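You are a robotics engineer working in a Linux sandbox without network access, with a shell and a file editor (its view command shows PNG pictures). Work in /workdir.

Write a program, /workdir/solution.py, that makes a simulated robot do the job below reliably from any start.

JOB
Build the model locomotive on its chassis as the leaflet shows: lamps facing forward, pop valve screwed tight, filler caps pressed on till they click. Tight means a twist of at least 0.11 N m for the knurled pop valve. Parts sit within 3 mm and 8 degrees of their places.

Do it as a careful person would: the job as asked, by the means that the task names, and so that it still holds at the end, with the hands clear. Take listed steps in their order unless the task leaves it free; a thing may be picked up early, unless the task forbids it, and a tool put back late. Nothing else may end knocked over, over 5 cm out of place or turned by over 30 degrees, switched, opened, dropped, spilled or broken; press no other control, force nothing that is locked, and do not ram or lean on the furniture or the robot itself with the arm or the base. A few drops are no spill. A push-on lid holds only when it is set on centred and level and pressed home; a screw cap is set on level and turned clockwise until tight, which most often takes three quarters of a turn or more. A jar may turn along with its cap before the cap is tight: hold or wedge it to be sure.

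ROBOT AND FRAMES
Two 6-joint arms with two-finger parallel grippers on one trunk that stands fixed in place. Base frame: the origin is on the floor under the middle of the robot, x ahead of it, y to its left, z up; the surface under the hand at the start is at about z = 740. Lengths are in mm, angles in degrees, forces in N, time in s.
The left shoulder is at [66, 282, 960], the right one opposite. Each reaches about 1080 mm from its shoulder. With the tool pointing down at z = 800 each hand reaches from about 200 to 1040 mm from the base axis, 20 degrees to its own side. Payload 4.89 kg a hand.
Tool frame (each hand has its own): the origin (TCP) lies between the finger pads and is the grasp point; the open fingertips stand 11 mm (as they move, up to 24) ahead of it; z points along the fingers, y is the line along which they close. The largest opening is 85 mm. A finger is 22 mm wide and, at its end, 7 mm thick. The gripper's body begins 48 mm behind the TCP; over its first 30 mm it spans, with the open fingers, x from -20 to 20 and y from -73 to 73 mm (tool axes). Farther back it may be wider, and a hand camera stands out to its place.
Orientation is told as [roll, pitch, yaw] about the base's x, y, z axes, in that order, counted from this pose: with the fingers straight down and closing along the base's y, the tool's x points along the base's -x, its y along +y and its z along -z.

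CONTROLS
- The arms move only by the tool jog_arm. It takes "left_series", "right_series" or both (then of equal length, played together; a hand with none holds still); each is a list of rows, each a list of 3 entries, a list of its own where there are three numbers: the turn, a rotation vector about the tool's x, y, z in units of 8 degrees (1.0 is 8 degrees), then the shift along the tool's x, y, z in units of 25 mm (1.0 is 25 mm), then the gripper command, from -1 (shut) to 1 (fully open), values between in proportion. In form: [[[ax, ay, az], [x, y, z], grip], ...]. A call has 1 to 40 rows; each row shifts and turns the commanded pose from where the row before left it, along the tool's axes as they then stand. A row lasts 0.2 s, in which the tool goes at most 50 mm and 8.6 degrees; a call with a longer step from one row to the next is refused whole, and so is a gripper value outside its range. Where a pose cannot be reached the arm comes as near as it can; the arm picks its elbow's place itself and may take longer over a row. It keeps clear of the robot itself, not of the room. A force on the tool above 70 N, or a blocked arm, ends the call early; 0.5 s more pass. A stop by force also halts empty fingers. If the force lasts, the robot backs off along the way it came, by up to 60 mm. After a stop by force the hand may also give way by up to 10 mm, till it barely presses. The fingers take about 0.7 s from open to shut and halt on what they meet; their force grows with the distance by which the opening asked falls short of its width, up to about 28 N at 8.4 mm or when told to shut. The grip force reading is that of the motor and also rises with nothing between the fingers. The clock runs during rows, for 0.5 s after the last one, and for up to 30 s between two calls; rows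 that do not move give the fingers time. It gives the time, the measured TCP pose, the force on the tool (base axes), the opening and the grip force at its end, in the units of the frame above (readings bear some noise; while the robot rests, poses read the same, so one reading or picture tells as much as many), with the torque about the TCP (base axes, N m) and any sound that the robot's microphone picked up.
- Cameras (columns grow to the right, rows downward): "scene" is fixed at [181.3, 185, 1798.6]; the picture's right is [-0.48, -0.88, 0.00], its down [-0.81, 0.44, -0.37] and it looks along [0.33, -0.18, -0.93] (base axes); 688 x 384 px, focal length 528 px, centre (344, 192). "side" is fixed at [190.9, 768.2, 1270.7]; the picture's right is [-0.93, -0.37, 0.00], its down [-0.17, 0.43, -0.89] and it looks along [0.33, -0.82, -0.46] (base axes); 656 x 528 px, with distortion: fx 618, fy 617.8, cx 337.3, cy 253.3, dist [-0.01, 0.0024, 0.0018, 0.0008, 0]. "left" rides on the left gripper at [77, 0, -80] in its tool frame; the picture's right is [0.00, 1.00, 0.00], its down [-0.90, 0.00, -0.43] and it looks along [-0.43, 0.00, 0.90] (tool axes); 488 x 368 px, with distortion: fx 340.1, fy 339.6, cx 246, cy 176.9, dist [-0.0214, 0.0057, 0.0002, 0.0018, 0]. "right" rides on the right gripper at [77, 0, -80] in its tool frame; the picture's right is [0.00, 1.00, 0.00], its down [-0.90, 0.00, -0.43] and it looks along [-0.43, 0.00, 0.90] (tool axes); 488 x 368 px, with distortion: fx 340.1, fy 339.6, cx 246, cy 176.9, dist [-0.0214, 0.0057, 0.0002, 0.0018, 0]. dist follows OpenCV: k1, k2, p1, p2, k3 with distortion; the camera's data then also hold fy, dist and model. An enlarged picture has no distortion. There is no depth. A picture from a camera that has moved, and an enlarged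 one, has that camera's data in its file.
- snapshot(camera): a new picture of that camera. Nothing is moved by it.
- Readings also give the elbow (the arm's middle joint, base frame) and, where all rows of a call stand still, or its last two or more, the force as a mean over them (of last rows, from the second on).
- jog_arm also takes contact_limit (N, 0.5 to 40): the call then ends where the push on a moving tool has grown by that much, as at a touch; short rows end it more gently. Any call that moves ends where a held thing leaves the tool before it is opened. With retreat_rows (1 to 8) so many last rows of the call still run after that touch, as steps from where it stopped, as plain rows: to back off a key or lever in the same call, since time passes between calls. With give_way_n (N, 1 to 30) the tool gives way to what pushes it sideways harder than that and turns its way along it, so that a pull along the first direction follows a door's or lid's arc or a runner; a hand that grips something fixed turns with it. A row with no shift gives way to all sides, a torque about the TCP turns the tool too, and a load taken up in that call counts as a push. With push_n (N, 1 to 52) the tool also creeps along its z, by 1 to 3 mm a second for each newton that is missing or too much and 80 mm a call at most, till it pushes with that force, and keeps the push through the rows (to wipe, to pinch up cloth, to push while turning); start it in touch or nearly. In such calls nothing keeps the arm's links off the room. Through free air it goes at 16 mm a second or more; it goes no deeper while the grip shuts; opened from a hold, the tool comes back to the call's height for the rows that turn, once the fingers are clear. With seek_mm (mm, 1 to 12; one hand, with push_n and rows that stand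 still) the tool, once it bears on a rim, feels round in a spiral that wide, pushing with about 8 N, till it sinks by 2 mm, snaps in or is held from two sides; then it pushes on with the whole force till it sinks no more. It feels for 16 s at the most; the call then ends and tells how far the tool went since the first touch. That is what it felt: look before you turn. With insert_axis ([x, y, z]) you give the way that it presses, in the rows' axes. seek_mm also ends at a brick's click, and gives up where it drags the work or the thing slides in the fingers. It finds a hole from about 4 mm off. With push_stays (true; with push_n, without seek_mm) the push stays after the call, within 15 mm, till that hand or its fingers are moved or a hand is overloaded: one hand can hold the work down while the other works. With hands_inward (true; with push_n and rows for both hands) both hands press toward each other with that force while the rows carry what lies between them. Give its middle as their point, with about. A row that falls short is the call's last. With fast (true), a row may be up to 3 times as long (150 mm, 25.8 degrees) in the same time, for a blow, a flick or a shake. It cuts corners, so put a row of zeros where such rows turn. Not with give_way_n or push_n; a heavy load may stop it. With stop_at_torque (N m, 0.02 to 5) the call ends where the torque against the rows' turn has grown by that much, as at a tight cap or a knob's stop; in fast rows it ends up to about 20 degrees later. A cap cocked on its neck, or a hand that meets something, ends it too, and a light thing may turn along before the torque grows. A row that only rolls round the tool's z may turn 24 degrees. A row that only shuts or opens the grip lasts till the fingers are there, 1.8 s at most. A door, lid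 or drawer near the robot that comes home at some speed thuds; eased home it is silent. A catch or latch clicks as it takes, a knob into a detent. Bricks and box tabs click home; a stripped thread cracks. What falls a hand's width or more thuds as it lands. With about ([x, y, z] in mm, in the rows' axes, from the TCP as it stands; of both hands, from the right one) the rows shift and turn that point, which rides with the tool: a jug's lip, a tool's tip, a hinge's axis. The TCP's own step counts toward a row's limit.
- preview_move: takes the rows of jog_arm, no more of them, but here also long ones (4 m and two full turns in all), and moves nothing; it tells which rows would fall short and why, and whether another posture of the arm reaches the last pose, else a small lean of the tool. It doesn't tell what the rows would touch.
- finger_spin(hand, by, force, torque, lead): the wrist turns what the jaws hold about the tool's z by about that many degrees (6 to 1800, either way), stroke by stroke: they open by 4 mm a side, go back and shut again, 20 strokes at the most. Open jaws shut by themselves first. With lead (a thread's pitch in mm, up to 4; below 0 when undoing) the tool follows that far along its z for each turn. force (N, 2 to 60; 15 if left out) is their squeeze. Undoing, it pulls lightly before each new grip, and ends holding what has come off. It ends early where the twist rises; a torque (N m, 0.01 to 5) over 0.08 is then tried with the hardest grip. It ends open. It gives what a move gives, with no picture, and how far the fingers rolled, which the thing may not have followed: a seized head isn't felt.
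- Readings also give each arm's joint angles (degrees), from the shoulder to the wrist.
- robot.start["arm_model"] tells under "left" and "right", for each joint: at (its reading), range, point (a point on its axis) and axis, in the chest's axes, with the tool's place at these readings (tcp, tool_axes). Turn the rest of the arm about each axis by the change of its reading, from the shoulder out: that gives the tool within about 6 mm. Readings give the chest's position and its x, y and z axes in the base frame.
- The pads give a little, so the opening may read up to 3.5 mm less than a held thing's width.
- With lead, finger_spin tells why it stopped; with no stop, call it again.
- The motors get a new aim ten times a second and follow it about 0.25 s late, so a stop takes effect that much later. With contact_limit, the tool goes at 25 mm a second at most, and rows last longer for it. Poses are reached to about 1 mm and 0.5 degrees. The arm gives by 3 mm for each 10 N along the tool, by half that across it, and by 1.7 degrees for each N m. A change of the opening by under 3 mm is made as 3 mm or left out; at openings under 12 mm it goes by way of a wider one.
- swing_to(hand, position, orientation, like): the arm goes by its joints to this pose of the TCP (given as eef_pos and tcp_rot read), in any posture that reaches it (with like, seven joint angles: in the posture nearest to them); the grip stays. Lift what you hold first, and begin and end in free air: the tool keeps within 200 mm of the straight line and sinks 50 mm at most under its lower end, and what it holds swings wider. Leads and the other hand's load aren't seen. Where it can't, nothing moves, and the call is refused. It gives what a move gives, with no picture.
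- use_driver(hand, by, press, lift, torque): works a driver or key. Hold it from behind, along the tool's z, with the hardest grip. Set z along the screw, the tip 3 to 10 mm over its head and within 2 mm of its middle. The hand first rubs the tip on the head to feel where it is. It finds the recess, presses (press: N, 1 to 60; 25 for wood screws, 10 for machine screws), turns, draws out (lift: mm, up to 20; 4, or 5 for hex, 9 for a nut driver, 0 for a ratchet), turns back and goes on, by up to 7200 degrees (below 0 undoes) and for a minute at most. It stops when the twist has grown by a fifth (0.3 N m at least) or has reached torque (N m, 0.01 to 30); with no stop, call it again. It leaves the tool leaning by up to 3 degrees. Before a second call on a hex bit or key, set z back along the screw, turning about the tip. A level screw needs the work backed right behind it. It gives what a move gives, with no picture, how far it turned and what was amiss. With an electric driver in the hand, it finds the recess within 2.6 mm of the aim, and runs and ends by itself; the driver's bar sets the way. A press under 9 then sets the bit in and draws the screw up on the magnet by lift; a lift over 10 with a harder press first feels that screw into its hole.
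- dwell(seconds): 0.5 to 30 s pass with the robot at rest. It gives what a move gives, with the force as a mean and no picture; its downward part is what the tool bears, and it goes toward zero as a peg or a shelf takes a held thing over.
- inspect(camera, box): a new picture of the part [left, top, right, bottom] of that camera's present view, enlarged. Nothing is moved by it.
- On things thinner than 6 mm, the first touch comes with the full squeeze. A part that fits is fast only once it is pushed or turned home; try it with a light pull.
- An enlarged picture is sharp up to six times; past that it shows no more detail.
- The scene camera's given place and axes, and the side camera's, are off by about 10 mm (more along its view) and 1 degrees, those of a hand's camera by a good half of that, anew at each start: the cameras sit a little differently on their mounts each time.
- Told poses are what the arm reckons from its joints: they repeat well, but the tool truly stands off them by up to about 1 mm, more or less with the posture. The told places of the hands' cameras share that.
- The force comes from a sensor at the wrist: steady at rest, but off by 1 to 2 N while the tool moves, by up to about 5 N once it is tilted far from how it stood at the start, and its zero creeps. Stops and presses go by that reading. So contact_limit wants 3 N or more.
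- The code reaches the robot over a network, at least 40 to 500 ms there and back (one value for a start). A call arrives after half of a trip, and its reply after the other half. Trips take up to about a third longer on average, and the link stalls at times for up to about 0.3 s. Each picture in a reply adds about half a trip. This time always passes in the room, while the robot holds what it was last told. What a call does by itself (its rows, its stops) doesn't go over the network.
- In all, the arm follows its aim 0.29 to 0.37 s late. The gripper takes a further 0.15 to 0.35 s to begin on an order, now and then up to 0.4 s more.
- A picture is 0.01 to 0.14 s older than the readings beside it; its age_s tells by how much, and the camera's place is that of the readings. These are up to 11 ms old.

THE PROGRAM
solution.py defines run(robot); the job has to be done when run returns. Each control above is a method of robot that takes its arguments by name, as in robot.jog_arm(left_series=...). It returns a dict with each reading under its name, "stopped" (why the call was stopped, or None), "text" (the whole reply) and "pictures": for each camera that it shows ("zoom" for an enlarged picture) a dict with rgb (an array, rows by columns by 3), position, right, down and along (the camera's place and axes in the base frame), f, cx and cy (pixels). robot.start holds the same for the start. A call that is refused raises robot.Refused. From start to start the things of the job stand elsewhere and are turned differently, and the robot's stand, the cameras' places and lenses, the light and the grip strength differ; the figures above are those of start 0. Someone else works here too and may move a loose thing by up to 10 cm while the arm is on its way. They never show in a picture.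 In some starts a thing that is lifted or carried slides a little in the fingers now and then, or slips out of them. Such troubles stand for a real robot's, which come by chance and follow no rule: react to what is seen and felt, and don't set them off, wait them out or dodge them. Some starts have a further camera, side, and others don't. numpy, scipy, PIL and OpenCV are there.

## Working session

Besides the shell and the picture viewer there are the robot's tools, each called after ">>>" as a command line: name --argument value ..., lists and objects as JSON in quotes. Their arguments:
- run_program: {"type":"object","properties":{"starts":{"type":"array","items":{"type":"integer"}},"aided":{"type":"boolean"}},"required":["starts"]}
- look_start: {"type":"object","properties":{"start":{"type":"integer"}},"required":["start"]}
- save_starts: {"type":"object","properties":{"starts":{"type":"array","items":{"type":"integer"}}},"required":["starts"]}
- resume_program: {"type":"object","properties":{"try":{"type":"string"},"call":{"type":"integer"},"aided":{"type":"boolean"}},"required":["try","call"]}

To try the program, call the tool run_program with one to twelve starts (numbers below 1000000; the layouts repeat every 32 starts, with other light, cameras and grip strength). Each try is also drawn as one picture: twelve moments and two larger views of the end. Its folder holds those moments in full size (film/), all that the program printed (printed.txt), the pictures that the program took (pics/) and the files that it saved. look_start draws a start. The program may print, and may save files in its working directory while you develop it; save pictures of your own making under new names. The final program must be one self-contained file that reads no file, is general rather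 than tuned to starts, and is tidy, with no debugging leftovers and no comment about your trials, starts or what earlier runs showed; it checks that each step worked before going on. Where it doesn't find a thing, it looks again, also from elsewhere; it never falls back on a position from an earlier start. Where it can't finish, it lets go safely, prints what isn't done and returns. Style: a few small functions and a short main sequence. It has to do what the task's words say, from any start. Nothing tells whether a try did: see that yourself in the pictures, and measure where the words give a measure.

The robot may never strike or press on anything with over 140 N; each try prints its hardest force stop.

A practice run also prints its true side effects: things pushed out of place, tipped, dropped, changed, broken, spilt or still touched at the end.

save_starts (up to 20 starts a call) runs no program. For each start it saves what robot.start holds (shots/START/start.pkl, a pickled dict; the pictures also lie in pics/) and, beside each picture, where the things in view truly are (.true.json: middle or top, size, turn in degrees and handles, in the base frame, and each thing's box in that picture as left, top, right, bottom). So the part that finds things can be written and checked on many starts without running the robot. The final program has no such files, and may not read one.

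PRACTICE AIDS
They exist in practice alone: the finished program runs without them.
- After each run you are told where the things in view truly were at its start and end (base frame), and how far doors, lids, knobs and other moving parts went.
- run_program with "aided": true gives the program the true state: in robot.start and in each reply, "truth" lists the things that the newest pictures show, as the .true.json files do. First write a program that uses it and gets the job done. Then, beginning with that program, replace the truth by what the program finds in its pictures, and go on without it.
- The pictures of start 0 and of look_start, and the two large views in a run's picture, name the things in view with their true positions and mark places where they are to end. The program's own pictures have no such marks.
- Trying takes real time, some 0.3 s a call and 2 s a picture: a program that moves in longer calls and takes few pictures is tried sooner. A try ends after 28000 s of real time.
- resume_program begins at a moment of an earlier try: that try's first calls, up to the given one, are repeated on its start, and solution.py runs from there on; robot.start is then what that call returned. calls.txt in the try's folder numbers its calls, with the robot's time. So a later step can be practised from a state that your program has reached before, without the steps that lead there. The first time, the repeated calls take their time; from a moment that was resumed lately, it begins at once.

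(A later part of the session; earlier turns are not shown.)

```bash
cd /workdir; cat src/30_vision.py src/35_colours.py src/40_kinematics.py src/50_hand.py
```

```text
# ---------------------------------------------------------------- seeing

class View:
    """A picture without distortion, with its camera's pose and the things that ride on that camera."""

    def __init__(self, picture, camera, riders=()):
        self.rgb, self.f = picture["rgb"], picture["f"]
        self.middle = np.array([picture["cx"], picture["cy"]])
        self.size = np.array(self.rgb.shape[1::-1])
        self.camera, self.riders = camera, list(riders)
        self.tones = cv2.GaussianBlur(np.log(self.rgb.astype(np.float32) + 25), (0, 0), 0.8)

    @property
    def eye(self):
        return self.camera[:3, 3]

    def project(self, points):
        local = (points - self.eye) @ self.camera[:3, :3]
        return self.middle + self.f * local[..., :2] / np.maximum(local[..., 2:], 1.0)

    def scale(self, points):
        """Pixels to the millimetre."""
        return self.f / np.maximum((points - self.eye) @ self.camera[:3, 2], 1.0)

    def shows(self, points, margin=3):
        pixels = self.project(points)
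        return np.all((pixels > margin) & (pixels < self.size - 1 - margin), axis=-1)


def hidden(eye, points, things, slack=0.6):
    """Which points lie behind one of the things."""
    result = np.zeros(len(points), bool)
    rays, lengths = unit(points - eye), np.linalg.norm(points - eye, axis=1)
    for thing in things:
        result |= thing.hits(eye, rays)[0] < lengths - slack
    return result


def visible_edges(shape, T, view, others):
    edges = shape.outline(apply(inverse(T), view.eye))
    edges = edges[view.shows(apply(T, edges[:, :3]))]
    edges = edges[::len(edges) // 700 + 1]
    return edges[~hidden(view.eye, apply(T, edges[:, :3]), [*view.riders, Thing(shape, T), *others])]


def trace_edges(view, T, edges, reach):
    """Looks across each edge for a step in the picture about `reach` mm off at most.

    Returns the pixels of the steps, the normals, the steps' trustworthiness and their distance in pixels."""
    points = apply(T, edges[:, :3])
    pixels = view.project(points)
    along = unit(view.project(points + 0.1 * edges[:, 3:] @ T[:3, :3].T) - pixels)
    normals = along[:, ::-1] * [-1, 1]
    spread = max(1.2, reach * np.median(view.scale(points)))
    ways = np.arange(-int(2 * spread) - 3, int(2 * spread) + 4)
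    profile = 0
    for aside in (-1.5, 0, 1.5):
        where = (pixels[:, None] + ways[:, None] * normals[:, None] + aside * along[:, None]).astype(np.float32)
        profile += cv2.remap(view.tones, where[..., 0], where[..., 1], cv2.INTER_LINEAR,
                             borderMode=cv2.BORDER_REPLICATE) / 3
    slope = np.linalg.norm(profile[:, 2:] - profile[:, :-2], axis=2)
    before, here, after = slope[:, :-2], slope[:, 1:-1], slope[:, 2:]
    merit = (here >= before) * (here >= after) * here / (here + 0.25) * np.exp(-0.5 * (ways[2:-2] / spread) ** 2)
    best = np.arange(len(edges)), merit.argmax(1)
    a, b, c = before[best], here[best], after[best]
    offsets = ways[2:-2][best[1]] + np.clip(0.5 * (a - c) / np.minimum(a - 2 * b + c, -1e-6), -1, 1)
    trust = np.clip((b - 0.04) / 0.15, 0, 1) * (merit[best] > 0)
    return pixels + offsets[:, None] * normals, normals, trust, offsets, spread


def fit_edges(shape, T, views, others=(), reaches=(2.0, 1.2, 0.7, 0.4, 0.3), prior=None):
    """Moves a pose until the shape's edges lie on those in the pictures.

    A prior is (pose, matrix): the matrix weighs the shift and turn away from that pose."""
    for reach in reaches:
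        traced = []
        for view in views:
            edges = visible_edges(shape, T, view, others)
            if len(edges) > 5:
                traced.append((view, edges[:, :3], *trace_edges(view, T, edges, reach)))
        for _ in range(4):
            centre = apply(T, shape.centre)
            normal, pull = np.diag([0.3, 0.3, 0.3, 0.05, 0.05, 0.05]), np.zeros(6)
            for view, points, steps, normals, trust, _, spread in traced:
                points = apply(T, points)
                pixels = view.project(points)
                misses = np.sum((steps - pixels) * normals, 1)
                slant = -np.sum(normals * (pixels - view.middle), 1) / view.f
                gain = np.c_[normals, slant] @ view.camera[:3, :3].T * view.scale(points)[:, None]
                jacobian = np.c_[gain, np.radians(np.cross(points - centre, gain))]
                weighted = jacobian.T * trust ** 2 / (1 + (2 * misses / spread) ** 2)
                normal, pull = normal + weighted @ jacobian, pull + weighted @ misses
            if prior is not None:
                anchor, weights = prior
                back = np.r_[apply(anchor, shape.centre) - centre, turn_vector(anchor @ inverse(T))]
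                normal, pull = normal + weights.T @ weights, pull + weights.T @ weights @ back
            T = nudged(T, np.linalg.solve(normal, pull), centre)
    return T


def edge_support(shape, T, views, others=()):
    """The share of the shape's visible edges that the pictures bear out, and how many those are."""
    hits = [np.zeros(0)]
    for view in views:
        edges = visible_edges(shape, T, view, others)
        if len(edges) > 5:
            _, _, trust, offsets, spread = trace_edges(view, T, edges, 0.25)
            hits.append(np.sqrt(trust) * np.exp(-0.5 * (offsets / spread) ** 2))
    hits = np.concatenate(hits)
    return hits.sum() / max(len(hits), 20), len(hits)
# ---------------------------------------------------------------- finding parts by their colours
# A shade is (brightness, red over green, green over blue) in logarithms, counted from the mat's.

PALETTE = [(MAT, (0, 0, 0), (0.11, 0.014, 0.016)), (MAT, (-0.35, 0, 0), (0.25, 0.02, 0.025)),
           (WOOD, (-0.05, 0.085, 0.1), (0.16, 0.025, 0.03)), (WOOD, (-0.5, 0.08, 0.11), (0.3, 0.04, 0.05)),
           (GREEN, (-0.55, -0.37, 0.15), (0.28, 0.11, 0.06)), (GREEN, (-0.1, -0.25, 0.02), (0.25, 0.07, 0.05)),
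           (GREEN, (-0.9, -0.15, 0.1), (0.3, 0.08, 0.08)), (RED, (-0.3, 0.6, -0.06), (0.32, 0.16, 0.06)),
           (BRASS, (-0.3, 0.15, 0.52), (0.35, 0.07, 0.11)), (BRASS, (0.4, 0.05, 0.3), (0.2, 0.05, 0.13)),
           (COPPER, (-0.4, 0.38, 0.26), (0.4, 0.06, 0.06)), (WHITE, (0.38, -0.05, -0.07), (0.16, 0.02, 0.025)),
           (WHITE, (0, -0.035, -0.04), (0.25, 0.02, 0.025)), (BLACK, (-0.5, -0.08, -0.135), (0.25, 0.02, 0.025)),
           (BLACK, (-1.05, -0.05, -0.08), (0.3, 0.03, 0.04)), (SLATE, (-0.25, -0.1, -0.16), (0.3, 0.022, 0.028)),
           (STEEL, (-0.1, -0.07, -0.12), (0.5, 0.03, 0.04))]
USUAL_SHADE = np.array([next(mean for c, mean, _ in PALETTE if c == colour) for colour in range(MOTLEY)] + [O])
SURE = 2.5                  # the most that one pixel can speak for or against a part


def shades_of(view):
    """The picture's shades at every second pixel."""
    return cv2.blur(view.tones, (3, 3))[::2, ::2] @ np.array([[1 / 3, 1, 0], [1 / 3, -1, 1], [1 / 3, 0, -1]], np.float32)


def likelihoods(shades):
    like = np.full((MOTLEY + 1, *shades.shape[:-1]), -99, np.float32)
    for colour, mean, spread in PALETTE:
        far = ((shades - np.float32(mean)) ** 2) @ np.float32(spread) ** -2
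        like[colour] = np.maximum(like[colour], -3.5 * np.log1p(far / 4) - 0.3 * np.log(spread).sum())
    like[MOTLEY] = like.max(0)
    return like


class Evidence:
    """What a picture shows beyond the things that are known."""

    def __init__(self, view, things, cast=None):
        shades = shades_of(view)
        self.view, self.rows, self.columns = view, *shades.shape[:2]
        pixels = 2 * grid(range(self.rows), range(self.columns))[:, ::-1]
        self.rays = unit(np.c_[(pixels - view.middle) / view.f, np.ones(len(pixels))]) @ view.camera[:3, :3].T
        self.depths, self.expected = np.full(len(pixels), 1e4), np.full(len(pixels), MOTLEY)
        for thing in (*view.riders, *things):
            self.paint(thing)
        shades = shades.reshape(-1, 3)
        misses = (shades - USUAL_SHADE[self.expected])[np.isin(self.expected, (MAT, WOOD))]
        if cast is not None:
            misses = misses[np.linalg.norm((misses - cast)[:, 1:], axis=1) < 0.05]
        self.cast = np.median(misses, 0) if len(misses) > 1000 or cast is None else cast
        self.like = likelihoods(shades - np.float32(self.cast))
        self.add()

    def covered_by(self, thing):
        depths, colours = thing.hits(self.view.eye, self.rays)
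        pixels = np.flatnonzero(depths < self.depths + 2)
        return pixels, depths[pixels], colours[pixels]

    def paint(self, thing):
        depths, colours = thing.hits(self.view.eye, self.rays)
        nearer = depths < self.depths
        self.depths[nearer], self.expected[nearer] = depths[nearer], colours[nearer]

    def add(self, *things):
        for thing in things:
            self.paint(thing)
        self.to_beat = np.maximum(self.like[self.expected, np.arange(len(self.rays))], self.like[MOTLEY] - SURE)

    def gains(self, colours, pixels):
        return np.maximum(self.like[colours, pixels] - self.to_beat[pixels], -SURE)


def exact_gain(thing, evidence):
    """How much better the pictures are explained with the thing than without it, and over what area."""
    gain = area = 0.0
    for e in evidence:
        if e.view.shows(thing.centre, -thing.shape.radius * e.view.scale(thing.centre)):
            pixels, _, colours = e.covered_by(thing)
            size = (2 / e.view.scale(thing.centre)) ** 2
            gain, area = gain + size * e.gains(colours, pixels).sum(), area + size * len(pixels)
    return gain, area


@lru_cache(maxsize=None)
def probes(kind):
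    """Points and colours on the part, directions all round it, and the area that each point shows to each."""
    colours = kind.skin[:, 6].astype(int)
    chances = np.bincount(colours)[colours] ** -0.5
    chances = np.minimum(chances * 200 / chances.sum(), 1)
    picks = np.flatnonzero(np.diff(np.cumsum(np.r_[0, chances]) // 1))
    skin, heights, angles = kind.skin[picks], spaced(-1, 1, 0.01), np.arange(200) * 2.4
    sides = np.c_[np.sqrt(1 - heights ** 2)[:, None] * np.c_[np.cos(angles), np.sin(angles)], heights]
    seen = [~hidden(kind.centre + 400 * side, skin[:, :3], [Thing(kind, pose())]) for side in sides]
    areas = np.maximum(sides @ skin[:, 3:6].T, 0) * seen / chances[picks]
    return skin[:, :3].astype(np.float32), colours[picks], sides, areas.astype(np.float32)


def quick_gains(kind, places, evidence):
    """The same gain, roughly, for a stack of poses."""
    skin, colours, sides, areas = probes(kind)
    centres, total = places[:, :3, :3] @ kind.centre + places[:, :3, 3], np.zeros(len(places))
    for e in evidence:
        near = e.view.shows(centres, -kind.radius * e.view.scale(centres)[:, None])
        if near.any():
            local = (inverse(e.view.camera) @ places[near])[:, :3].astype(np.float32)
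            points = local[:, :, :3] @ skin.T + local[:, :, 3:]
            u, v = (((e.view.middle[k] + e.view.f * points[:, k] / points[:, 2]) / 2 + 0.5).astype(int) for k in (0, 1))
            inside = (u >= 0) & (u < e.columns) & (v >= 0) & (v < e.rows)
            pixels = (v * e.columns + u) * inside
            shown = areas[(np.einsum("ni,nij->nj", e.view.eye - centres[near], places[near, :3, :3]) @ sides.T).argmax(1)]
            in_front = np.sum(points ** 2, 1) < (e.depths[pixels] + 3) ** 2
            total[near] += np.sum(shown * inside * in_front * e.gains(colours, pixels), 1)
    return total


def first_guesses(kind, evidence, rng, count):
    """Resting poses at the places where the pictures show the part's colour unexplained."""
    colour = np.bincount(kind.skin[:, 6].astype(int)).argmax()
    spots, rays = [], []
    for e in evidence:
        marked = ((e.gains(colour, slice(None)) > 1) & (e.expected != MOTLEY)).astype(np.uint8)
        pixels = np.flatnonzero(cv2.erode(marked.reshape(e.rows, e.columns), np.ones((3, 3))))
        spots.append(e.view.eye + e.depths[pixels, None] * e.rays[pixels])
        rays.append(e.rays[pixels])
    spots, rays = np.vstack(spots), np.vstack(rays)
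    if not len(spots):
        return np.zeros((0, 4, 4))
    _, cells, crowds = np.unique((spots[:, :2] // 30) @ [1, 1000], return_inverse=True, return_counts=True)
    picks = rng.choice(len(spots), count, p=crowds[cells] ** -0.5 / np.sum(crowds ** 0.5))
    rests = kind.rests[rng.integers(len(kind.rests), size=count)]
    heights = rests[:, 2, :3] @ kind.centre + rests[:, 2, 3]
    feet = spots[picks] + rays[picks] * (heights / np.minimum(rays[picks, 2], -0.3))[:, None] - heights[:, None] * Z
    return poses(feet, Rotation.from_rotvec(np.outer(rng.uniform(0, 2 * np.pi, count), Z)).as_matrix()) @ rests


def distinct(kind, places, gains, count, apart):
    """The best of the poses that differ from one another, not all at one spot."""
    marks = ((places @ pose(kind.centre) @ kind.twins.mean(0))[:, :3] / [1.5, 1.5, 1.5, kind.radius]).reshape(-1, 12)
    merits, kept = gains - gains.min() * (gains.max() <= 0) + 1e-6, []
    while merits.max() > 0 and len(kept) < count:
        kept.append(merits.argmax())
        offsets = marks - marks[kept[-1]]
        merits[np.linalg.norm(offsets[:, 3::4], axis=1) < 1] *= 0.94
        merits[np.linalg.norm(offsets, axis=1) < apart] = 0
    return places[kept]


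def climb(kind, places, evidence, floor, rng, spreads):
    """Improves each of the poses by trying others round it."""
    corners = kind.hull[::len(kind.hull) // 40 + 1]
    for spread in spreads:
        steps = rng.normal(size=(len(places), 40, 6)) * spread * [1, 1, 0.4, 0.6, 0.6, 1.3]
        steps[:, 0] = 0
        steps = (steps * (rng.random(steps.shape) < 0.6)).reshape(-1, 6)
        tried = np.repeat(places, 40, axis=0) @ pose(kind.centre)
        tried = poses(tried[:, :3, 3] + kind.radius * steps[:, :3],
                      Rotation.from_rotvec(steps[:, 3:]).as_matrix() @ tried[:, :3, :3]) @ pose(-kind.centre)
        points = corners @ tried[:, :3, :3].transpose(0, 2, 1) + tried[:, None, :3, 3]
        tried[:, 2, 3] += np.maximum((floor(points) - points[..., 2]).max(1) - 1.5, 0)
        gains = quick_gains(kind, tried, evidence).reshape(-1, 40)
        places = tried.reshape(-1, 40, 4, 4)[np.arange(len(places)), gains.argmax(1)]
    return places, gains.max(1)


def refined(kind, places, evidence, floor, rng, count):
    """The few poses, starting from these, that explain the pictures best."""
    places = distinct(kind, places, quick_gains(kind, places, evidence), 20, 0.5)
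    places = distinct(kind, *climb(kind, places, evidence, floor, rng, (0.22, 0.17, 0.13, 0.1)), 2 * count + 1, 0.4)
    return distinct(kind, *climb(kind, places, evidence, floor, rng, np.geomspace(0.1, 0.015, 9)), count, 0.3)
# ---------------------------------------------------------------- the robot's body
# The left arm is the mirror image of the right one.

SHOULDER = at(60, -420, 960)
UPPER_ARM, FOREARM, SIDESTEP, WRIST, HAND = 425.0, 392.0, 134.0, 100.0, 242.0
JOINT_RANGE = np.array([[-120, 120], [-45, 108], [14, 156], [-40, 250], [22, 158], [-168, 168]])
MIRROR = {"right": np.ones(3), "left": np.array([1.0, -1.0, 1.0])}
CAMERA_MOUNT = pose(at(76.87, 0, -80.07), turn(Y, -25.455) @ turn(Z, 90))
OPEN = 85.0


def joints_for(side, tools):
    """Joint angles for a stack of tool poses, and by how many degrees they keep within their ranges."""
    x, z, position = (tools[..., :3, k] * MIRROR[side] for k in (0, 2, 3))
    wrist = position - HAND * z - SHOULDER
    span = np.maximum(np.hypot(wrist[..., 0], wrist[..., 1]), SIDESTEP)
    swing = np.arctan2(wrist[..., 1], wrist[..., 0]) - np.arcsin(SIDESTEP / span)
    ahead = np.stack([np.cos(swing), np.sin(swing), 0 * swing], -1)
    across = np.cross(Z, ahead)
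    link = unit(np.cross(z, across))
    out, up = np.sum((wrist - WRIST * link) * ahead, -1), (wrist - WRIST * link)[..., 2]
    elbow = np.arccos(np.clip((out ** 2 + up ** 2 - UPPER_ARM ** 2 - FOREARM ** 2) / (2 * UPPER_ARM * FOREARM), -1, 1))
    lift = np.arctan2(out, up) - np.arctan2(FOREARM * np.sin(elbow), UPPER_ARM + FOREARM * np.cos(elbow))
    pitch = np.arctan2(link[..., 2], np.sum(link * ahead, -1))
    bend = np.arccos(np.clip(np.sum(z * across, -1), -1, 1))
    roll = np.arctan2(-np.sum(x * np.cross(z, link), -1), -np.sum(x * link, -1))
    joints = np.degrees(np.stack([swing, lift, elbow, lift + elbow + pitch, bend, roll], -1))
    return joints, np.minimum(joints - JOINT_RANGE[:, 0], JOINT_RANGE[:, 1] - joints).min(-1)


def arm_at(side, joints):
    """The tool's pose at these joint angles, and balls (centre, radius) that fill the arm from its foot on."""
    swing, lift, elbow, wrist, bend, roll = np.radians(joints)
    ahead = at(np.cos(swing), np.sin(swing))
    across = np.cross(Z, ahead)
    upper, fore, link = (np.sin(a) * ahead + np.cos(a) * Z
                         for a in (lift, lift + elbow, lift + elbow - wrist + np.pi / 2))
    z = np.sin(bend) * np.cross(across, link) + np.cos(bend) * across
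    x = -np.cos(roll) * link - np.sin(roll) * np.cross(z, link)
    end = SHOULDER + UPPER_ARM * upper + FOREARM * fore
    cuff = end + SIDESTEP * across + WRIST * link
    balls = [(SHOULDER + way * Z, 65) for way in (-120, -60, 0, 30)]
    balls += [(SHOULDER + 138 * across + way * upper, 62) for way in np.linspace(0, UPPER_ARM, 8)]
    balls += [(end + 7 * across - way * fore, 50) for way in np.linspace(FOREARM, 0, 9)]
    balls += [(end - 15 * across, 48), (end + 70 * across, 45), (cuff - (WRIST + 15) * link, 48), (cuff - 55 * link, 45)]
    balls += [(cuff + way * z, 45) for way in (-20, 20, 60, 100)]
    x, z, position = (v * MIRROR[side] for v in (x, z, cuff + HAND * z))
    return (pose(position, np.c_[x, np.cross(z, x), z]),
            np.array([np.r_[centre * MIRROR[side], radius] for centre, radius in balls]))


def tip_reach(opening):
    """How far the fingertips stand ahead of the tool's origin."""
    return np.sqrt(57.15 ** 2 - (opening / 2 - 5.7) ** 2) - 33.0


def finger_boxes(opening):
    """Pads, their backs and the knuckles as spans along the tool's axes."""
    inner, tip = opening / 2, tip_reach(opening)
    one = [((-11, 11), (inner, inner + 7.5), (tip - 37.5, tip)),
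           ((-8, 8), (inner + 7.5, inner + 14.5), (tip - 37.5, tip - 6.5)),
           ((-15, 15), (inner + 2, inner + 20), (tip - 43, tip - 37.5)),
           ((-19.5, 19.5), (inner, inner + 36), (tip - 60, tip - 43))]
    return one + [(x, (-y[1], -y[0]), z) for x, y, z in one]


def hand_boxes(opening):
    elbows = max(69, opening / 2 + 36)
    return finger_boxes(opening) + [
        ((-19.5, 19.5), (-opening / 2 - 48, opening / 2 + 48) if opening < 42 else (-elbows, elbows), (-56, -50)),
        ((-20, 20), (-elbows, elbows), (-98, -56)), ((-38, 38), (-38, 38), (-160, -98)),
        ((-54, -29), (-19, 19), (-122, -84)), ((64, 90), (-16, 16), (-117, -84)), ((38, 100), (-16, 16), (-125, -100))]


@lru_cache(maxsize=None)
def finger_shape(opening):
    return Shape([piece for spans in finger_boxes(opening) for piece in box(MOTLEY, *spans)])


@lru_cache(maxsize=None)
def hand_balls(opening):
    """Points on the hand's surface, each with the extra room that it wants round it."""
    found = []
    for k, spans in enumerate(hand_boxes(opening)):
        step, extra = (3.0, 0.0) if k in (0, 1, 4, 5) else (9.0, 3.0)
        points = grid(*[np.linspace(a, b, int((b - a) / step) + 2) for a, b in spans])
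        outer = np.any(np.isclose(points[:, :, None], np.array(spans)), axis=(1, 2))
        found.append(np.c_[points[outer], np.full(outer.sum(), extra)])
    return np.vstack(found)
class Setback(Exception):
    """Something did not go as planned."""


class Hand:
    """One arm with its gripper and camera."""

    def __init__(self, robot, side):
        self.robot, self.side = robot, side
        self.lens = robot.start["pictures"][side]
        self.lens_error, self.zoom_error, self.bias = pose(), 1.0, O      # found by calibrate()
        self.skews = []                                         # told places of the camera less those of the tool
        self.load = None                                        # the held part and its pose in the tool's frame
        self.note(robot.start)
        self.asked = min(self.opening, OPEN)

    def note(self, reply):
        rotation = Rotation.from_euler("xyz", reply[f"{self.side}_tcp_rot"], degrees=True).as_matrix() @ DOWN
        self.reading = pose(reply[f"{self.side}_eef_pos"], rotation)
        self.pose = shifted(self.reading, self.bias + np.mean(self.skews or [O], axis=0))
        self.opening, self.force = reply[f"{self.side}_opening"], np.array(reply[f"{self.side}_contact_force"])
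        if self.load:
            self.load[0].pose = self.pose @ self.load[1]
        return reply

    @property
    def mount(self):
        return CAMERA_MOUNT @ self.lens_error

    @property
    def joints(self):
        return joints_for(self.side, self.pose)[0]

    def rows(self, tools):
        steps = [inverse(a) @ b for a, b in zip([self.pose, *tools], tools)]
        grip = float(np.clip(2 * self.asked / OPEN - 1, -1, 1))
        return [[(turn_vector(step) / 8).tolist(), (step[:3, 3] / 25).tolist(), grip] for step in steps]

    def reaches(self, tools):
        return "fall short" not in self.robot.preview_move(**{f"{self.side}_series": self.rows(tools)})["text"]

    def play(self, tools, **options):
        """Leads the tool through the poses, one row each; returns the last reply."""
        rows = self.rows(tools)
        for first in range(0, len(rows), 40):
            reply = self.note(self.robot.jog_arm(**{f"{self.side}_series": rows[first:first + 40]}, **options))
            if reply["stopped"]:
                break
        return reply

    def slide(self, target, step=10.0, **options):
        """Goes straight to a pose nearby; tells whether nothing stopped it."""
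        return not self.play(between(self.pose, target, step), **options)["stopped"]

    def set_fingers(self, opening):
        self.asked = opening
        self.play([self.pose])

    def push(self, direction, force, rows=5, **options):
        """Presses along a direction given in the base frame."""
        axis = (self.pose[:3, :3].T @ direction).tolist()
        return self.play([self.pose] * rows, push_n=force, insert_axis=axis, **options)

    def view(self, points=None):
        """A picture from the hand's camera, enlarged round the points."""
        size = np.array(self.lens["rgb"].shape[1::-1])
        if points is None:
            return self.view_of(0 * size, size)
        pixels = View(self.lens, self.pose @ self.mount).project(points)
        half = size / 2 * np.clip(((np.ptp(pixels, axis=0) + 24) / size).max(), 1 / 5, 1)
        middle = np.clip((pixels.min(0) + pixels.max(0)) / 2, half, size - half)
        return self.view_of(middle - half, middle + half)

    def quarters(self):
        half = np.array(self.lens["rgb"].shape[1::-1]) / 2
        return [self.view_of(corner, corner + half) for corner in half * grid((0, 1), (0, 1))]

    def view_of(self, low, high):
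        picture = self.robot.inspect(camera=self.side, box=np.r_[low, high].round().astype(int).tolist())["pictures"]["zoom"]
        told = told_pose(picture)
        self.skews.append(told[:3, 3] - apply(self.reading, CAMERA_MOUNT[:3, 3]))
        self.pose = shifted(told, self.bias) @ inverse(CAMERA_MOUNT)
        picture = {**picture, "f": picture["f"] * self.zoom_error}
        return View(picture, self.pose @ self.mount, [Thing(finger_shape(round(self.opening)), self.pose)])


def told_pose(picture):
    u, _, vt = np.linalg.svd(np.c_[picture["right"], picture["down"], picture["along"]])
    return pose(picture["position"], u @ vt)


def between(start, end, step, degrees=6.0):
    """Evenly spaced poses that lead from one pose to another."""
    shift, rotation = end[:3, 3] - start[:3, 3], turn_vector(end @ inverse(start))
    count = int(max(np.linalg.norm(shift) / step, np.linalg.norm(rotation) / degrees)) + 1
    return [nudged(start, np.r_[shift, rotation] * k / count, start[:3, 3]) for k in range(1, count + 1)]
```

```bash
cd /workdir; cat src/60_moving.py src/70_looking.py src/72_finding.py src/80_gripping.py src/85_handling.py
```

```text
# ---------------------------------------------------------------- moving among things

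class Bench:
    """All that is known of the workplace."""

    def __init__(self, robot):
        self.robot = robot
        self.hands = [Hand(robot, side) for side in ("right", "left")]
        self.chassis, self.around = Thing(CHASSIS, pose()), surroundings()
        self.trunk = [Thing(Shape(box(MOTLEY, (-200, 190), (-560, 560), (0, 800))), pose())]
        self.loose, self.built = [], {}

    @property
    def frame(self):
        return self.chassis.pose

    def things(self, *without):
        around = [Thing(thing.shape, self.frame @ thing.pose) for thing in self.around]
        return [t for t in (*self.loose, *self.built.values(), self.chassis, *around, *self.trunk) if t not in without]

    def floor(self, points):
        """The height of the mat or the table under the points."""
        local = apply(inverse(self.frame), points)
        (left, right), (near, far) = MAT_SPANS
        on_mat = (left < local[..., 0]) & (local[..., 0] < right) & (near < local[..., 1]) & (local[..., 1] < far)
        return self.frame[2, 3] + np.where(on_mat, MAT_TOP, TABLE_TOP)


def gaps(T, balls, things, plenty=12.0):
    """How far each of the balls (centre, radius), given in the frame T, is from the nearest of the things."""
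    middle, half = (balls[:, :3].max(0) + balls[:, :3].min(0)) / 2, np.ptp(balls[:, :3], axis=0) / 2 + balls[:, 3].max()
    back, least = inverse(T), np.full(len(balls), plenty)
    for thing in things:
        shape, relative = thing.shape, back @ thing.pose
        offset, spread = apply(relative, shape.centre) - middle, np.abs(relative[:3, :3])
        if max(np.max(np.abs(offset) - half - spread @ shape.half),
               np.max(np.abs(offset @ relative[:3, :3]) - shape.half - half @ spread)) < plenty:
            local = (balls[:, :3] - relative[:3, 3]) @ relative[:3, :3]
            outside = np.abs(local - shape.centre) - shape.half
            near = np.maximum(np.maximum(outside[:, 0], outside[:, 1]), outside[:, 2]) - balls[:, 3] < least
            least[near] = np.minimum(least[near], shape.distance(local[near]) - balls[near, 3])
    return least


def room(T, balls, things, plenty=12.0):
    return gaps(T, balls, things, plenty).min()


@lru_cache(maxsize=None)
def balls_of(shape):
    cloud = np.vstack([shape.hull[::2], shape.cloud[::len(shape.cloud) // 500 + 1]])
    return np.c_[cloud, np.zeros(len(cloud))]


def rest_pose(side):
    return pose(at(150, -850, 1100) * MIRROR[side], DOWN)


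@lru_cache(maxsize=None)
def resting_neighbour(side):
    other, = set(MIRROR) - {side}
    return arm_at(other, joints_for(other, rest_pose(other))[0])[1]


def apart(balls, others):
    return (np.linalg.norm(balls[:, None, :3] - others[:, :3], axis=2) - balls[:, 3:] - others[:, 3]).min()


def hand_room(side, tool, opening, things, plenty=12.0, neighbour=None):
    """The room round the hand and its arm at this pose; below zero if the arm cannot take it."""
    joints, margin = joints_for(side, tool)
    balls = hand_balls(round(opening))
    least = room(tool, balls, things, plenty) if margin > -1 else -20.0
    if least < 0:
        return least
    arm, other = arm_at(side, joints)[1], resting_neighbour(side) if neighbour is None else neighbour
    hand = np.c_[apply(tool, balls[::25, :3]), balls[::25, 3]]
    return min(room(pose(), arm[12:] + [0, 0, 0, 8], things, least), apart(hand, arm[:12]) - 30,
               apart(np.vstack([arm, hand]), other) - 40)


def leg(side, start, end, step):
    """Poses along a straight line, turned as the joints would turn the tool by themselves."""
    first, last = (joints_for(side, T)[0] for T in (start, end))
    count = int(max(np.linalg.norm(end[:3, 3] - start[:3, 3]) / step, np.abs(last - first).max() * 4 / step)) + 1
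    tools = [start]
    for share in np.arange(1, count + 1) / count:
        turned_to = arm_at(side, first + share * (last - first))[0][:3, :3] if share < 1 else end[:3, :3]
        tools += between(tools[-1], pose(start[:3, 3] + share * (end[:3, 3] - start[:3, 3]), turned_to), step * 1.2, 8.0)
    return tools[1:]


def routes(hand, target):
    """Corner poses of ways to the target, the lowest first."""
    yield [target]
    start = hand.pose
    inside, outside = (pose(spot * MIRROR[hand.side], DOWN) for spot in (at(500, -150, 1080), at(470, -560, 1100)))
    for vias in ([], [outside], [inside]):
        for rise in (0, 15, 35, 60, 100, 150, 220):
            top = max(start[2, 3], target[2, 3]) + rise
            yield [shifted(start, (top - start[2, 3]) * Z), *vias, shifted(target, (top - target[2, 3]) * Z), target]
        for way in (40, 90, 150):
            yield [advanced(start, -way), *vias, advanced(target, -way), target]
            yield [shifted(advanced(start, -way), way * Z), *vias, shifted(advanced(target, -way), way * Z), target]


def spare_room(bench, hand, tool):
    """The room round the hand and what it holds."""
    things = bench.things(hand.load and hand.load[0])
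    other, = [arm_at(h.side, h.joints)[1] for h in bench.hands if h is not hand]
    least = hand_room(hand.side, tool, max(hand.asked, hand.opening), things, neighbour=other)
    return min(least, room(tool @ hand.load[1], balls_of(hand.load[0].shape), things)) if hand.load else least


def way_out(bench, hand, tool, direction, least):
    """The nearest pose along the direction at which the hand is in free air, or else the roomiest."""
    tools = [shifted(tool, way * direction) for way in np.arange(least, 120, 6)]
    return max(tools, key=lambda T: min(round(spare_room(bench, hand, T)), 9))


def find_route(bench, hand, target):
    """Legs of a way to the target that keeps clear of everything, or None."""
    ends = [(hand.pose, spare_room(bench, hand, hand.pose)), (target, max(spare_room(bench, hand, target), 2.0))]

    def clear(tool):
        wanted = [gap - 1 + 0.05 * np.linalg.norm((tool - T)[:3, 3]) for T, gap in ends]
        return spare_room(bench, hand, tool) >= min(10.0, *wanted)

    for corners in routes(hand, target):
        pairs = [(a, b) for a, b in zip([hand.pose, *corners], corners) if b is target or not np.allclose(a, b)]
        tools = np.array([hand.pose] + [tool for a, b in pairs for tool in leg(hand.side, a, b, 12.0)])
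        joints, margins = joints_for(hand.side, tools)
        smooth = np.abs(np.diff(joints, axis=0)).max(initial=0) < 20 and margins.min() >= min(0, margins[0] - 0.5)
        if (smooth and all(clear(tools[k]) for k in sorted(range(1, len(tools)), key=lambda k: k * 0.618 % 1))
                and hand.reaches(tools[::-(len(tools) // 40 + 1)][::-1])):
            return pairs
    return None


def follow(hand, route):
    tools = []
    for start, end in route:
        tools += leg(hand.side, start, end, 22.0 if hand.load else 36.0) + [end]
    stopped = hand.play(tools[:-1])["stopped"]
    if stopped or np.linalg.norm((hand.pose - tools[-1])[:3, 3]) > 12:
        raise Setback(stopped or "the arm fell short")


def travel(bench, hand, target):
    """Takes the hand to the target through free air."""
    route = find_route(bench, hand, target)
    if not route:
        raise Setback("no free way for the hand")
    follow(hand, route)


def park(bench, hand):
    if np.linalg.norm((hand.pose - rest_pose(hand.side))[:3, 3]) > 30:
        travel(bench, hand, rest_pose(hand.side))


def make_way_for(bench, hand):
    park(bench, *[other for other in bench.hands if other is not hand])
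# ---------------------------------------------------------------- looking

PATCH = Shape(box(MAT, (-60, 60), (-50, 50), (0, 2)))


def viewpoints(hand, target, distances, leans):
    """Tool poses that aim the camera at the target, the directions that it is seen from, and the effort of each."""
    heading, lean, spin, distance = grid(range(0, 360, 30), leans, range(0, 360, 40), distances).T
    axes = Rotation.from_euler("ZYZ", np.c_[heading, 180 - lean, spin], degrees=True).as_matrix()
    tools = poses(target - distance[:, None] * axes[:, :, 2], axes) @ inverse(hand.mount)
    joints, margins = joints_for(hand.side, tools)
    tilts = angle_between(tools[:, :3, 2], -Z)
    effort = np.abs(joints - hand.joints).max(1) / 120 + (tilts / 60) ** 2 + (distance - min(distances)) / 150
    usable = (margins > 3) & (tilts < 65)
    return tools[usable], -axes[usable, :, 2], effort[usable]


def aim(bench, hand, thing, views, distances, leans):
    """Goes to where the thing is in plain sight, from another side than in the earlier views."""
    tools, sides, cost = viewpoints(hand, thing.centre, distances, leans)
    points = apply(thing.pose, thing.shape.cloud[::len(thing.shape.cloud) // 40])
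    others, things = bench.things(thing), bench.things()
    for side in np.unique(sides.round(3), axis=0):
        cost[sides @ side > 0.999] += 4 * hidden(thing.centre + distances[0] * side, points, others, 3.0).mean()
    for view in views:
        cost += 3 * np.clip(1 - angle_between(sides, view.eye - thing.centre) / 55, 0, 1)
    for tool in tools[np.argsort(cost)[:300]]:
        route = hand_room(hand.side, tool, OPEN, things) >= 12 and find_route(bench, hand, tool)
        if route:
            return follow(hand, route)
    raise Setback("no place to look from")


def next_view(bench, hand, thing, views, distances=(175, 220, 280), leans=(12, 30, 48)):
    aim(bench, hand, thing, views, distances, leans)
    return hand.view(apply(thing.pose, thing.shape.hull))


def sweep(bench, hand):
    """Pictures of the hand's half of the table."""
    views, sign = [], MIRROR[hand.side][1]
    for x, y in ((130, -120), (130, 60), (370, 110), (370, -120)):
        patch = Thing(PATCH, bench.frame @ pose(at(sign * x, y, MAT_TOP + 5)))
        aim(bench, hand, patch, [], (380, 440, 520), (8, 22, 36))
        views += hand.quarters()
    return views


def calibrate(bench, hand, first):
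    """Finds how the hand's camera sits on its mount by looking at the chassis from several sides."""
    views, traced = [], []
    for distances, leans in (((300,), (12,)), ((230,), (42,)), ((300,), (42,)), ((190,), (12, 30)),
                             ((230,), (42,)), ((360,), (30,))):
        view = next_view(bench, hand, bench.chassis, views, distances, leans)
        T = fit_edges(CHASSIS, bench.frame, [view], reaches=(6, 6, 4, 2.5, 1.5, 1, 0.6, 0.5))
        edges = visible_edges(CHASSIS, T, view, [])
        traced.append((view, edges[:, :3], *trace_edges(view, T, edges, 0.5)[:3]))
        views.append(view)

    def misses(x):
        T = nudged(bench.frame, np.r_[x[6:9], 0, 0, x[9]], bench.frame[:3, 3])
        found = []
        for view, points, steps, normals, trust in traced:
            undone = view.camera @ inverse(nudged(pose(), x[:6], O)) @ inverse(view.camera)
            pixels = view.middle + (view.project(apply(undone @ T, points)) - view.middle) * (1 + x[10] / 100)
            found.append(trust * np.sum((pixels - steps) * normals, 1))
        return np.concatenate(found)

    x = least_squares(misses, least_squares(misses, np.zeros(11), loss="soft_l1").x, loss="cauchy", f_scale=0.5).x
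    hand.lens_error, hand.zoom_error = hand.lens_error @ nudged(pose(), x[:6], O), hand.zoom_error * (1 + x[10] / 100)
    LOG("calibration", hand.side, x.round(2), np.median(np.abs(misses(x))))
    if first:
        bench.chassis.pose = nudged(bench.frame, np.r_[x[6:9], 0, 0, x[9]], bench.frame[:3, 3])
    else:
        hand.bias = hand.bias - x[6:9]
        hand.pose = shifted(hand.pose, -x[6:9])
LARGEST_FIRST = [BOILER, BUNKER, FRONT, ROOF, TANK, SMOKEBOX, DOOR, GAS, DOME, CHIMNEY, VALVE, BUFFER, LAMP, CAP]
IN_HOLDER = pose(at(228.5, -50.5, -44), turn(Y, 90))            # where the smokebox door is kept


@dataclass
class Sighting:
    part: Thing
    support: float          # the share of its edges that the pictures bear out
    match: float            # how well its colours agree, up to 1
    merit: float


def sighting(bench, kind, T, evidence, others):
    """Fits a part to the pictures from a first guess and rates the result."""
    centre = apply(T, kind.centre)
    evidence = [e for e in evidence if e.view.shows(centre, -kind.radius * e.view.scale(centre))]
    views = [e.view for e in evidence]
    others = [other for other in others if other.distance(centre[None])[0] < kind.radius + 100]
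    part = Thing(kind, fit_edges(kind, T, views, others, prior=(T, 0.3 * np.eye(6))))
    support = edge_support(kind, part.pose, views, others)[0]
    gain, area = exact_gain(part, evidence)
    gap = room(part.pose, balls_of(kind), others)
    belief = np.exp(-(max(abs(gap) - 1.5, 0) / 6) ** 2) * (1.0 if part.pose[2, 2] > 0.9 else 0.93)
    return Sighting(part, support, gain / max(area, 1) / SURE, max(gain, 0) * support * belief)


def turned_round(part, floor):
    """Other ways in which the part might lie at the same place."""
    kind, foot = part.shape, at(*part.centre[:2], floor(part.centre))
    flips = Rotation.create_group("O").as_matrix()
    return np.concatenate([part.pose @ pose(kind.centre) @ poses(O, flips) @ pose(-kind.centre),
                           *[pose(foot, turn(Z, yaw)) @ kind.rests for yaw in range(0, 360, 15)]])


def locate(bench, kind, evidence, hints=(), without=None):
    """The best sighting of such a part among what the pictures leave unexplained, or None."""
    others, rng = bench.things(without), np.random.default_rng(int(evidence[0].depths.sum()))
    hints = [*hints, *[bench.frame @ IN_HOLDER] * (kind is DOOR)]

    def best_of(places, *rivals):
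        return max([*rivals, *[sighting(bench, kind, T, evidence, others) for T in places]], key=lambda s: s.merit)

    places = np.array([*hints, *first_guesses(kind, evidence, rng, 3000)])
    if not len(places):
        return None
    best = best_of([*hints, *refined(kind, places, evidence, bench.floor, rng, 3)])
    best = best_of(refined(kind, turned_round(best.part, bench.floor), evidence, bench.floor, rng, 4), best)
    for _ in range(5):
        if best.merit > 0 and best.support < 0.62:
            best = best_of([nudged(best.part.pose, rng.normal(size=6) * [3, 3, 1.5, 4, 4, 4], best.part.centre)], best)
    return best
# ---------------------------------------------------------------- choosing grips

FINGER_GAP = 3.0            # room at each side of a part between the opened fingers


def pinch_grips(kind, axis, spans, axes):
    """Places of the tool for one pinch and one orientation, with a cost for how badly each holds."""
    low, high = np.array(spans, float).T
    width, middle = (high - low) @ axis, (high + low) / 2
    patch = grid(*[[middle[k]] if axis[k] else spaced(*spans[k], max(0.5, (high - low)[k] / 30)) for k in range(3)])
    x, _, z = ((patch - middle) @ axes).T
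    aside, tip = grid((x.max() + 7) * np.linspace(-1, 1, 9),
                      z.min() + np.array([2.5, 4, 5.5, 7, 9, 11, 13.5, 16, 19, 23, 28, 34])).T
    bites = np.minimum(10.5 - np.abs(x - aside[:, None]), tip[:, None] - z) * (tip[:, None] - z < 37)
    shares = (bites > 0.3) / np.maximum((bites > 0.3).sum(1, keepdims=True), 1)
    means = shares @ patch
    spreads = np.sqrt(np.maximum(shares @ np.sum(patch ** 2, 1) - np.sum(means ** 2, 1), 0))
    costs = (3 / (spreads + 1) + (4 + kind.weight) / (np.maximum(bites.max(1), 0) + 0.5) + np.abs(shares @ x - aside) / 20
             + np.linalg.norm((means - kind.balance)[:, :2], axis=1) * (1 + kind.weight) / 50)
    wide = (kind.cloud - middle) @ axes
    wide = wide[np.abs(wide[:, 1]) > width / 2 + 0.5]
    blocked = ((np.abs(wide[:, 0] - aside[:, None]) < 11) & (wide[:, 2] < tip[:, None])).any(1)
    good = (costs < 3.2) & ~blocked
    places = middle + np.c_[aside, 0 * tip, tip - tip_reach(width)][good] @ axes.T
    return poses(places, [axes] * len(places) or np.zeros((0, 3, 3))), np.full(len(places), width), costs[good]


@lru_cache(maxsize=None)
def grips_for(kind):
    """Tool poses in the part's frame, with their openings and costs."""
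    found = []
    for axis, *spans in kind.pinches:
        for angle, sign in grid(range(0, 360, 15), (1, -1) if len(kind.twins) == 1 else (1,)):
            z = turn(axis, angle) @ Z
            found.append(pinch_grips(kind, axis, spans, np.c_[np.cross(sign * axis, z), sign * axis, z]))
    return [np.concatenate(column) for column in zip(*found)]


@dataclass
class Plan:
    hand: Hand
    grip: np.ndarray        # the tool in the part's frame
    width: float
    start: np.ndarray       # the part where it is taken
    end: np.ndarray         # the part where it is let go
    way: np.ndarray         # the direction that it comes from to get there
    cost: float


def tightness(gap):
    return np.where(gap > 0.7, 1.6 / np.clip(gap, 0.7, 4) - 0.4, np.inf)


def first_costs(side, tools, widths, things):
    """Costs for leaning the tool, for nearing a joint's limit and for crowding the fingertips."""
    costs, tight = np.full((2, *tools.shape[:2]), np.inf)
    near = tools[..., 2, 2] < -0.35
    tools, widths = tools[near], np.broadcast_to(widths[:, None], near.shape)[near]
    margins = joints_for(side, tools)[1]
    beyond = np.maximum(tools[:, 1, 3] * MIRROR[side][1], 0)
    costs[near] = np.where(margins > 1.5, (angle_between(tools[:, :3, 2], -Z) / 55) ** 2
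                           + 1.5 / np.maximum(margins, 1.5) + beyond / 300, np.inf)
    least = np.full(len(tools), 4.0)
    for x, side_sign, out in grid((-11, 11), (-1, 1), (0, FINGER_GAP + 7.5)) if len(tools) else ():
        corners = (tools[:, :3, 3] + x * tools[:, :3, 0] + (side_sign * (widths / 2 + out))[:, None] * tools[:, :3, 1]
                   + tip_reach(widths)[:, None] * tools[:, :3, 2])
        least = np.minimum(least, gaps(pose(), np.c_[corners, 0 * widths], things, 4.0))
    tight[near] = tightness(least)
    return costs, tight


def crowding(side, tool, width, direction, things):
    """The cost for how little room the hand has while its fingers work at this pose, and on its way there."""
    least, opened = 4.0, min(width + 2 * FINGER_GAP, OPEN)
    for way, opening in ((0, opened), (0, width), (10, opened), (25, opened), (50, opened)):
        least = hand_room(side, shifted(tool, way * direction), opening, things, least)
        if least < 0.7:
            break
    return tightness(least)


def plan_grip(bench, hand, part, ends, way, coaxial):
    """The best grip that takes the part as it lies and lets it go at one of the end poses, or None."""
    kind, things = part.shape, bench.things(part)
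    grips, widths, holds = grips_for(kind)
    places = [level(part) @ kind.twins, np.array(ends)]
    tools = [place[None] @ grips[:, None] for place in places]
    costs, tight = zip(*[first_costs(hand.side, stack, widths, things) for stack in tools])
    checked, doubts = [np.zeros(cost.shape, bool) for cost in costs], [np.zeros(cost.shape) for cost in costs]
    best = [(cost + more).min(1) for cost, more in zip(costs, tight)]
    holds, fitting = holds.copy(), set()
    if coaxial:
        holds[(np.linalg.norm(grips[:, :2, 2:], axis=(1, 2)) > 0.01) | (widths < widths.max())] = np.inf
    for _ in range(800):
        g = np.argmin(holds + best[0] + best[1])
        picks = [(costs[k][g] + tight[k][g] + doubts[k][g]).argmin() for k in (0, 1)]
        unchecked = [k for k in (0, 1) if not checked[k][g, picks[k]]]
        if np.isinf(holds[g] + best[0][g] + best[1][g]):
            return None
        if g not in fitting:
            fitting.add(g)
            holds[g] += 0 if room(grips[g], hand_balls(round(widths[g]) + 2), [Thing(kind, pose())]) > 0.3 else np.inf
        elif not unchecked:
            return Plan(hand, grips[g], widths[g], places[0][picks[0]], places[1][picks[1]], way,
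                        holds[g] + best[0][g] + best[1][g])
        else:
            k = unchecked[0]
            pick, tool = picks[k], tools[k][g, picks[k]]
            found = crowding(hand.side, tool, widths[g], way if k else -tool[:3, 2], things)
            alike = np.abs(grips[:, :3, :3] - grips[g, :3, :3]).max((1, 2)) < 1e-6
            doubts[k][alike & ~checked[k][:, pick], pick] += 0.15 * min(found - tight[k][g, pick], 2.0)
            tight[k][g, pick], doubts[k][g, pick], checked[k][g, pick] = found, 0, True
            best[k][alike] = (costs[k][alike] + tight[k][alike] + doubts[k][alike]).min(1)
    return None


def level(part):
    """The part's pose; a round part's is rolled about its axis until its y is level."""
    if len(part.shape.twins) < ROUND:
        return part.pose
    z = part.pose[:3, 2]
    y = unit(np.cross(Z, z) + 1e-6 * Y)
    return pose(part.pose[:3, 3], np.c_[np.cross(y, z), y, z])


def best_plan(bench, part, ends, way, coaxial=False):
    plans = [plan_grip(bench, hand, part, ends, way, coaxial) for hand in bench.hands]
    return min(filter(None, plans), key=lambda plan: plan.cost, default=None)


def free_spot(bench, part):
    """A place on the mat with room all round, handy to the part and to the robot."""
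    spots = apply(bench.frame, grid(range(-320, 321, 20), range(-150, 61, 15), [MAT_TOP]))
    standing = [thing for thing in bench.things(part) if apply(thing.pose, thing.shape.hull)[:, 2].max() > spots[0, 2] + 1]
    clear = np.min([gaps(pose(height * Z), np.c_[spots, np.zeros(len(spots))], standing, 200.0) for height in (5, 50)], 0)
    far = np.linalg.norm(spots - part.centre, axis=1) / 2 + np.abs(np.linalg.norm(spots[:, :2], axis=1) - 500)
    return spots[np.argmin(far / 300 - np.minimum(clear - part.shape.radius, 70) / 20)]


def plan_setting_down(bench, part, goal):
    """A move to a free spot that leaves the part as nearly turned like its goal as it can."""
    kind, spot = part.shape, free_spot(bench, part)

    def tilt(T):
        return angle_between(kind.twins[:, :3, :3] @ T[2, :3], goal[2, :3]).min()

    for rest in sorted(kind.rests, key=tilt):
        ends = np.array([pose(spot, turn(Z, yaw)) @ rest for yaw in range(0, 360, 15)])
        plan = tilt(rest) < tilt(part.pose) + 45 and best_plan(bench, part, ends, Z)
        if plan:
            return plan
    return None
# ---------------------------------------------------------------- handling

def take(bench, plan, part):
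    """Grips the part and lifts it a little."""
    hand = plan.hand
    tool = plan.start @ plan.grip
    make_way_for(bench, hand)
    hand.set_fingers(min(plan.width + 2 * FINGER_GAP, OPEN))
    above = way_out(bench, hand, tool, -tool[:3, 2], 24)
    travel(bench, hand, advanced(above, -8))
    hand.slide(above, 4.0)
    if not hand.slide(tool, 5.0, contact_limit=6):
        if np.linalg.norm((hand.pose - tool)[:3, 3]) > 2:
            raise Setback("the fingers met something")
        hand.slide(advanced(hand.pose, -2))
    hand.set_fingers(0)
    LOG("gripped", part.shape.name, "opening", hand.opening, "of", plan.width, "miss", P6(inverse(tool) @ hand.pose), "F", hand.force)
    if not -4 < hand.opening - plan.width < 2:
        raise Setback("the fingers did not close on the part")
    hand.load = part, centred_between_fingers(inverse(hand.pose) @ plan.start, plan.grip)


def centred_between_fingers(held, grip):
    """The fingers square a part to themselves as they close."""
    closing = held[:3, :3] @ grip[:3, 1]
    squared = pose(O, aligning(closing, Y)) @ held
    return shifted(squared, -apply(squared, grip[:3, 3])[1] * Y)
```

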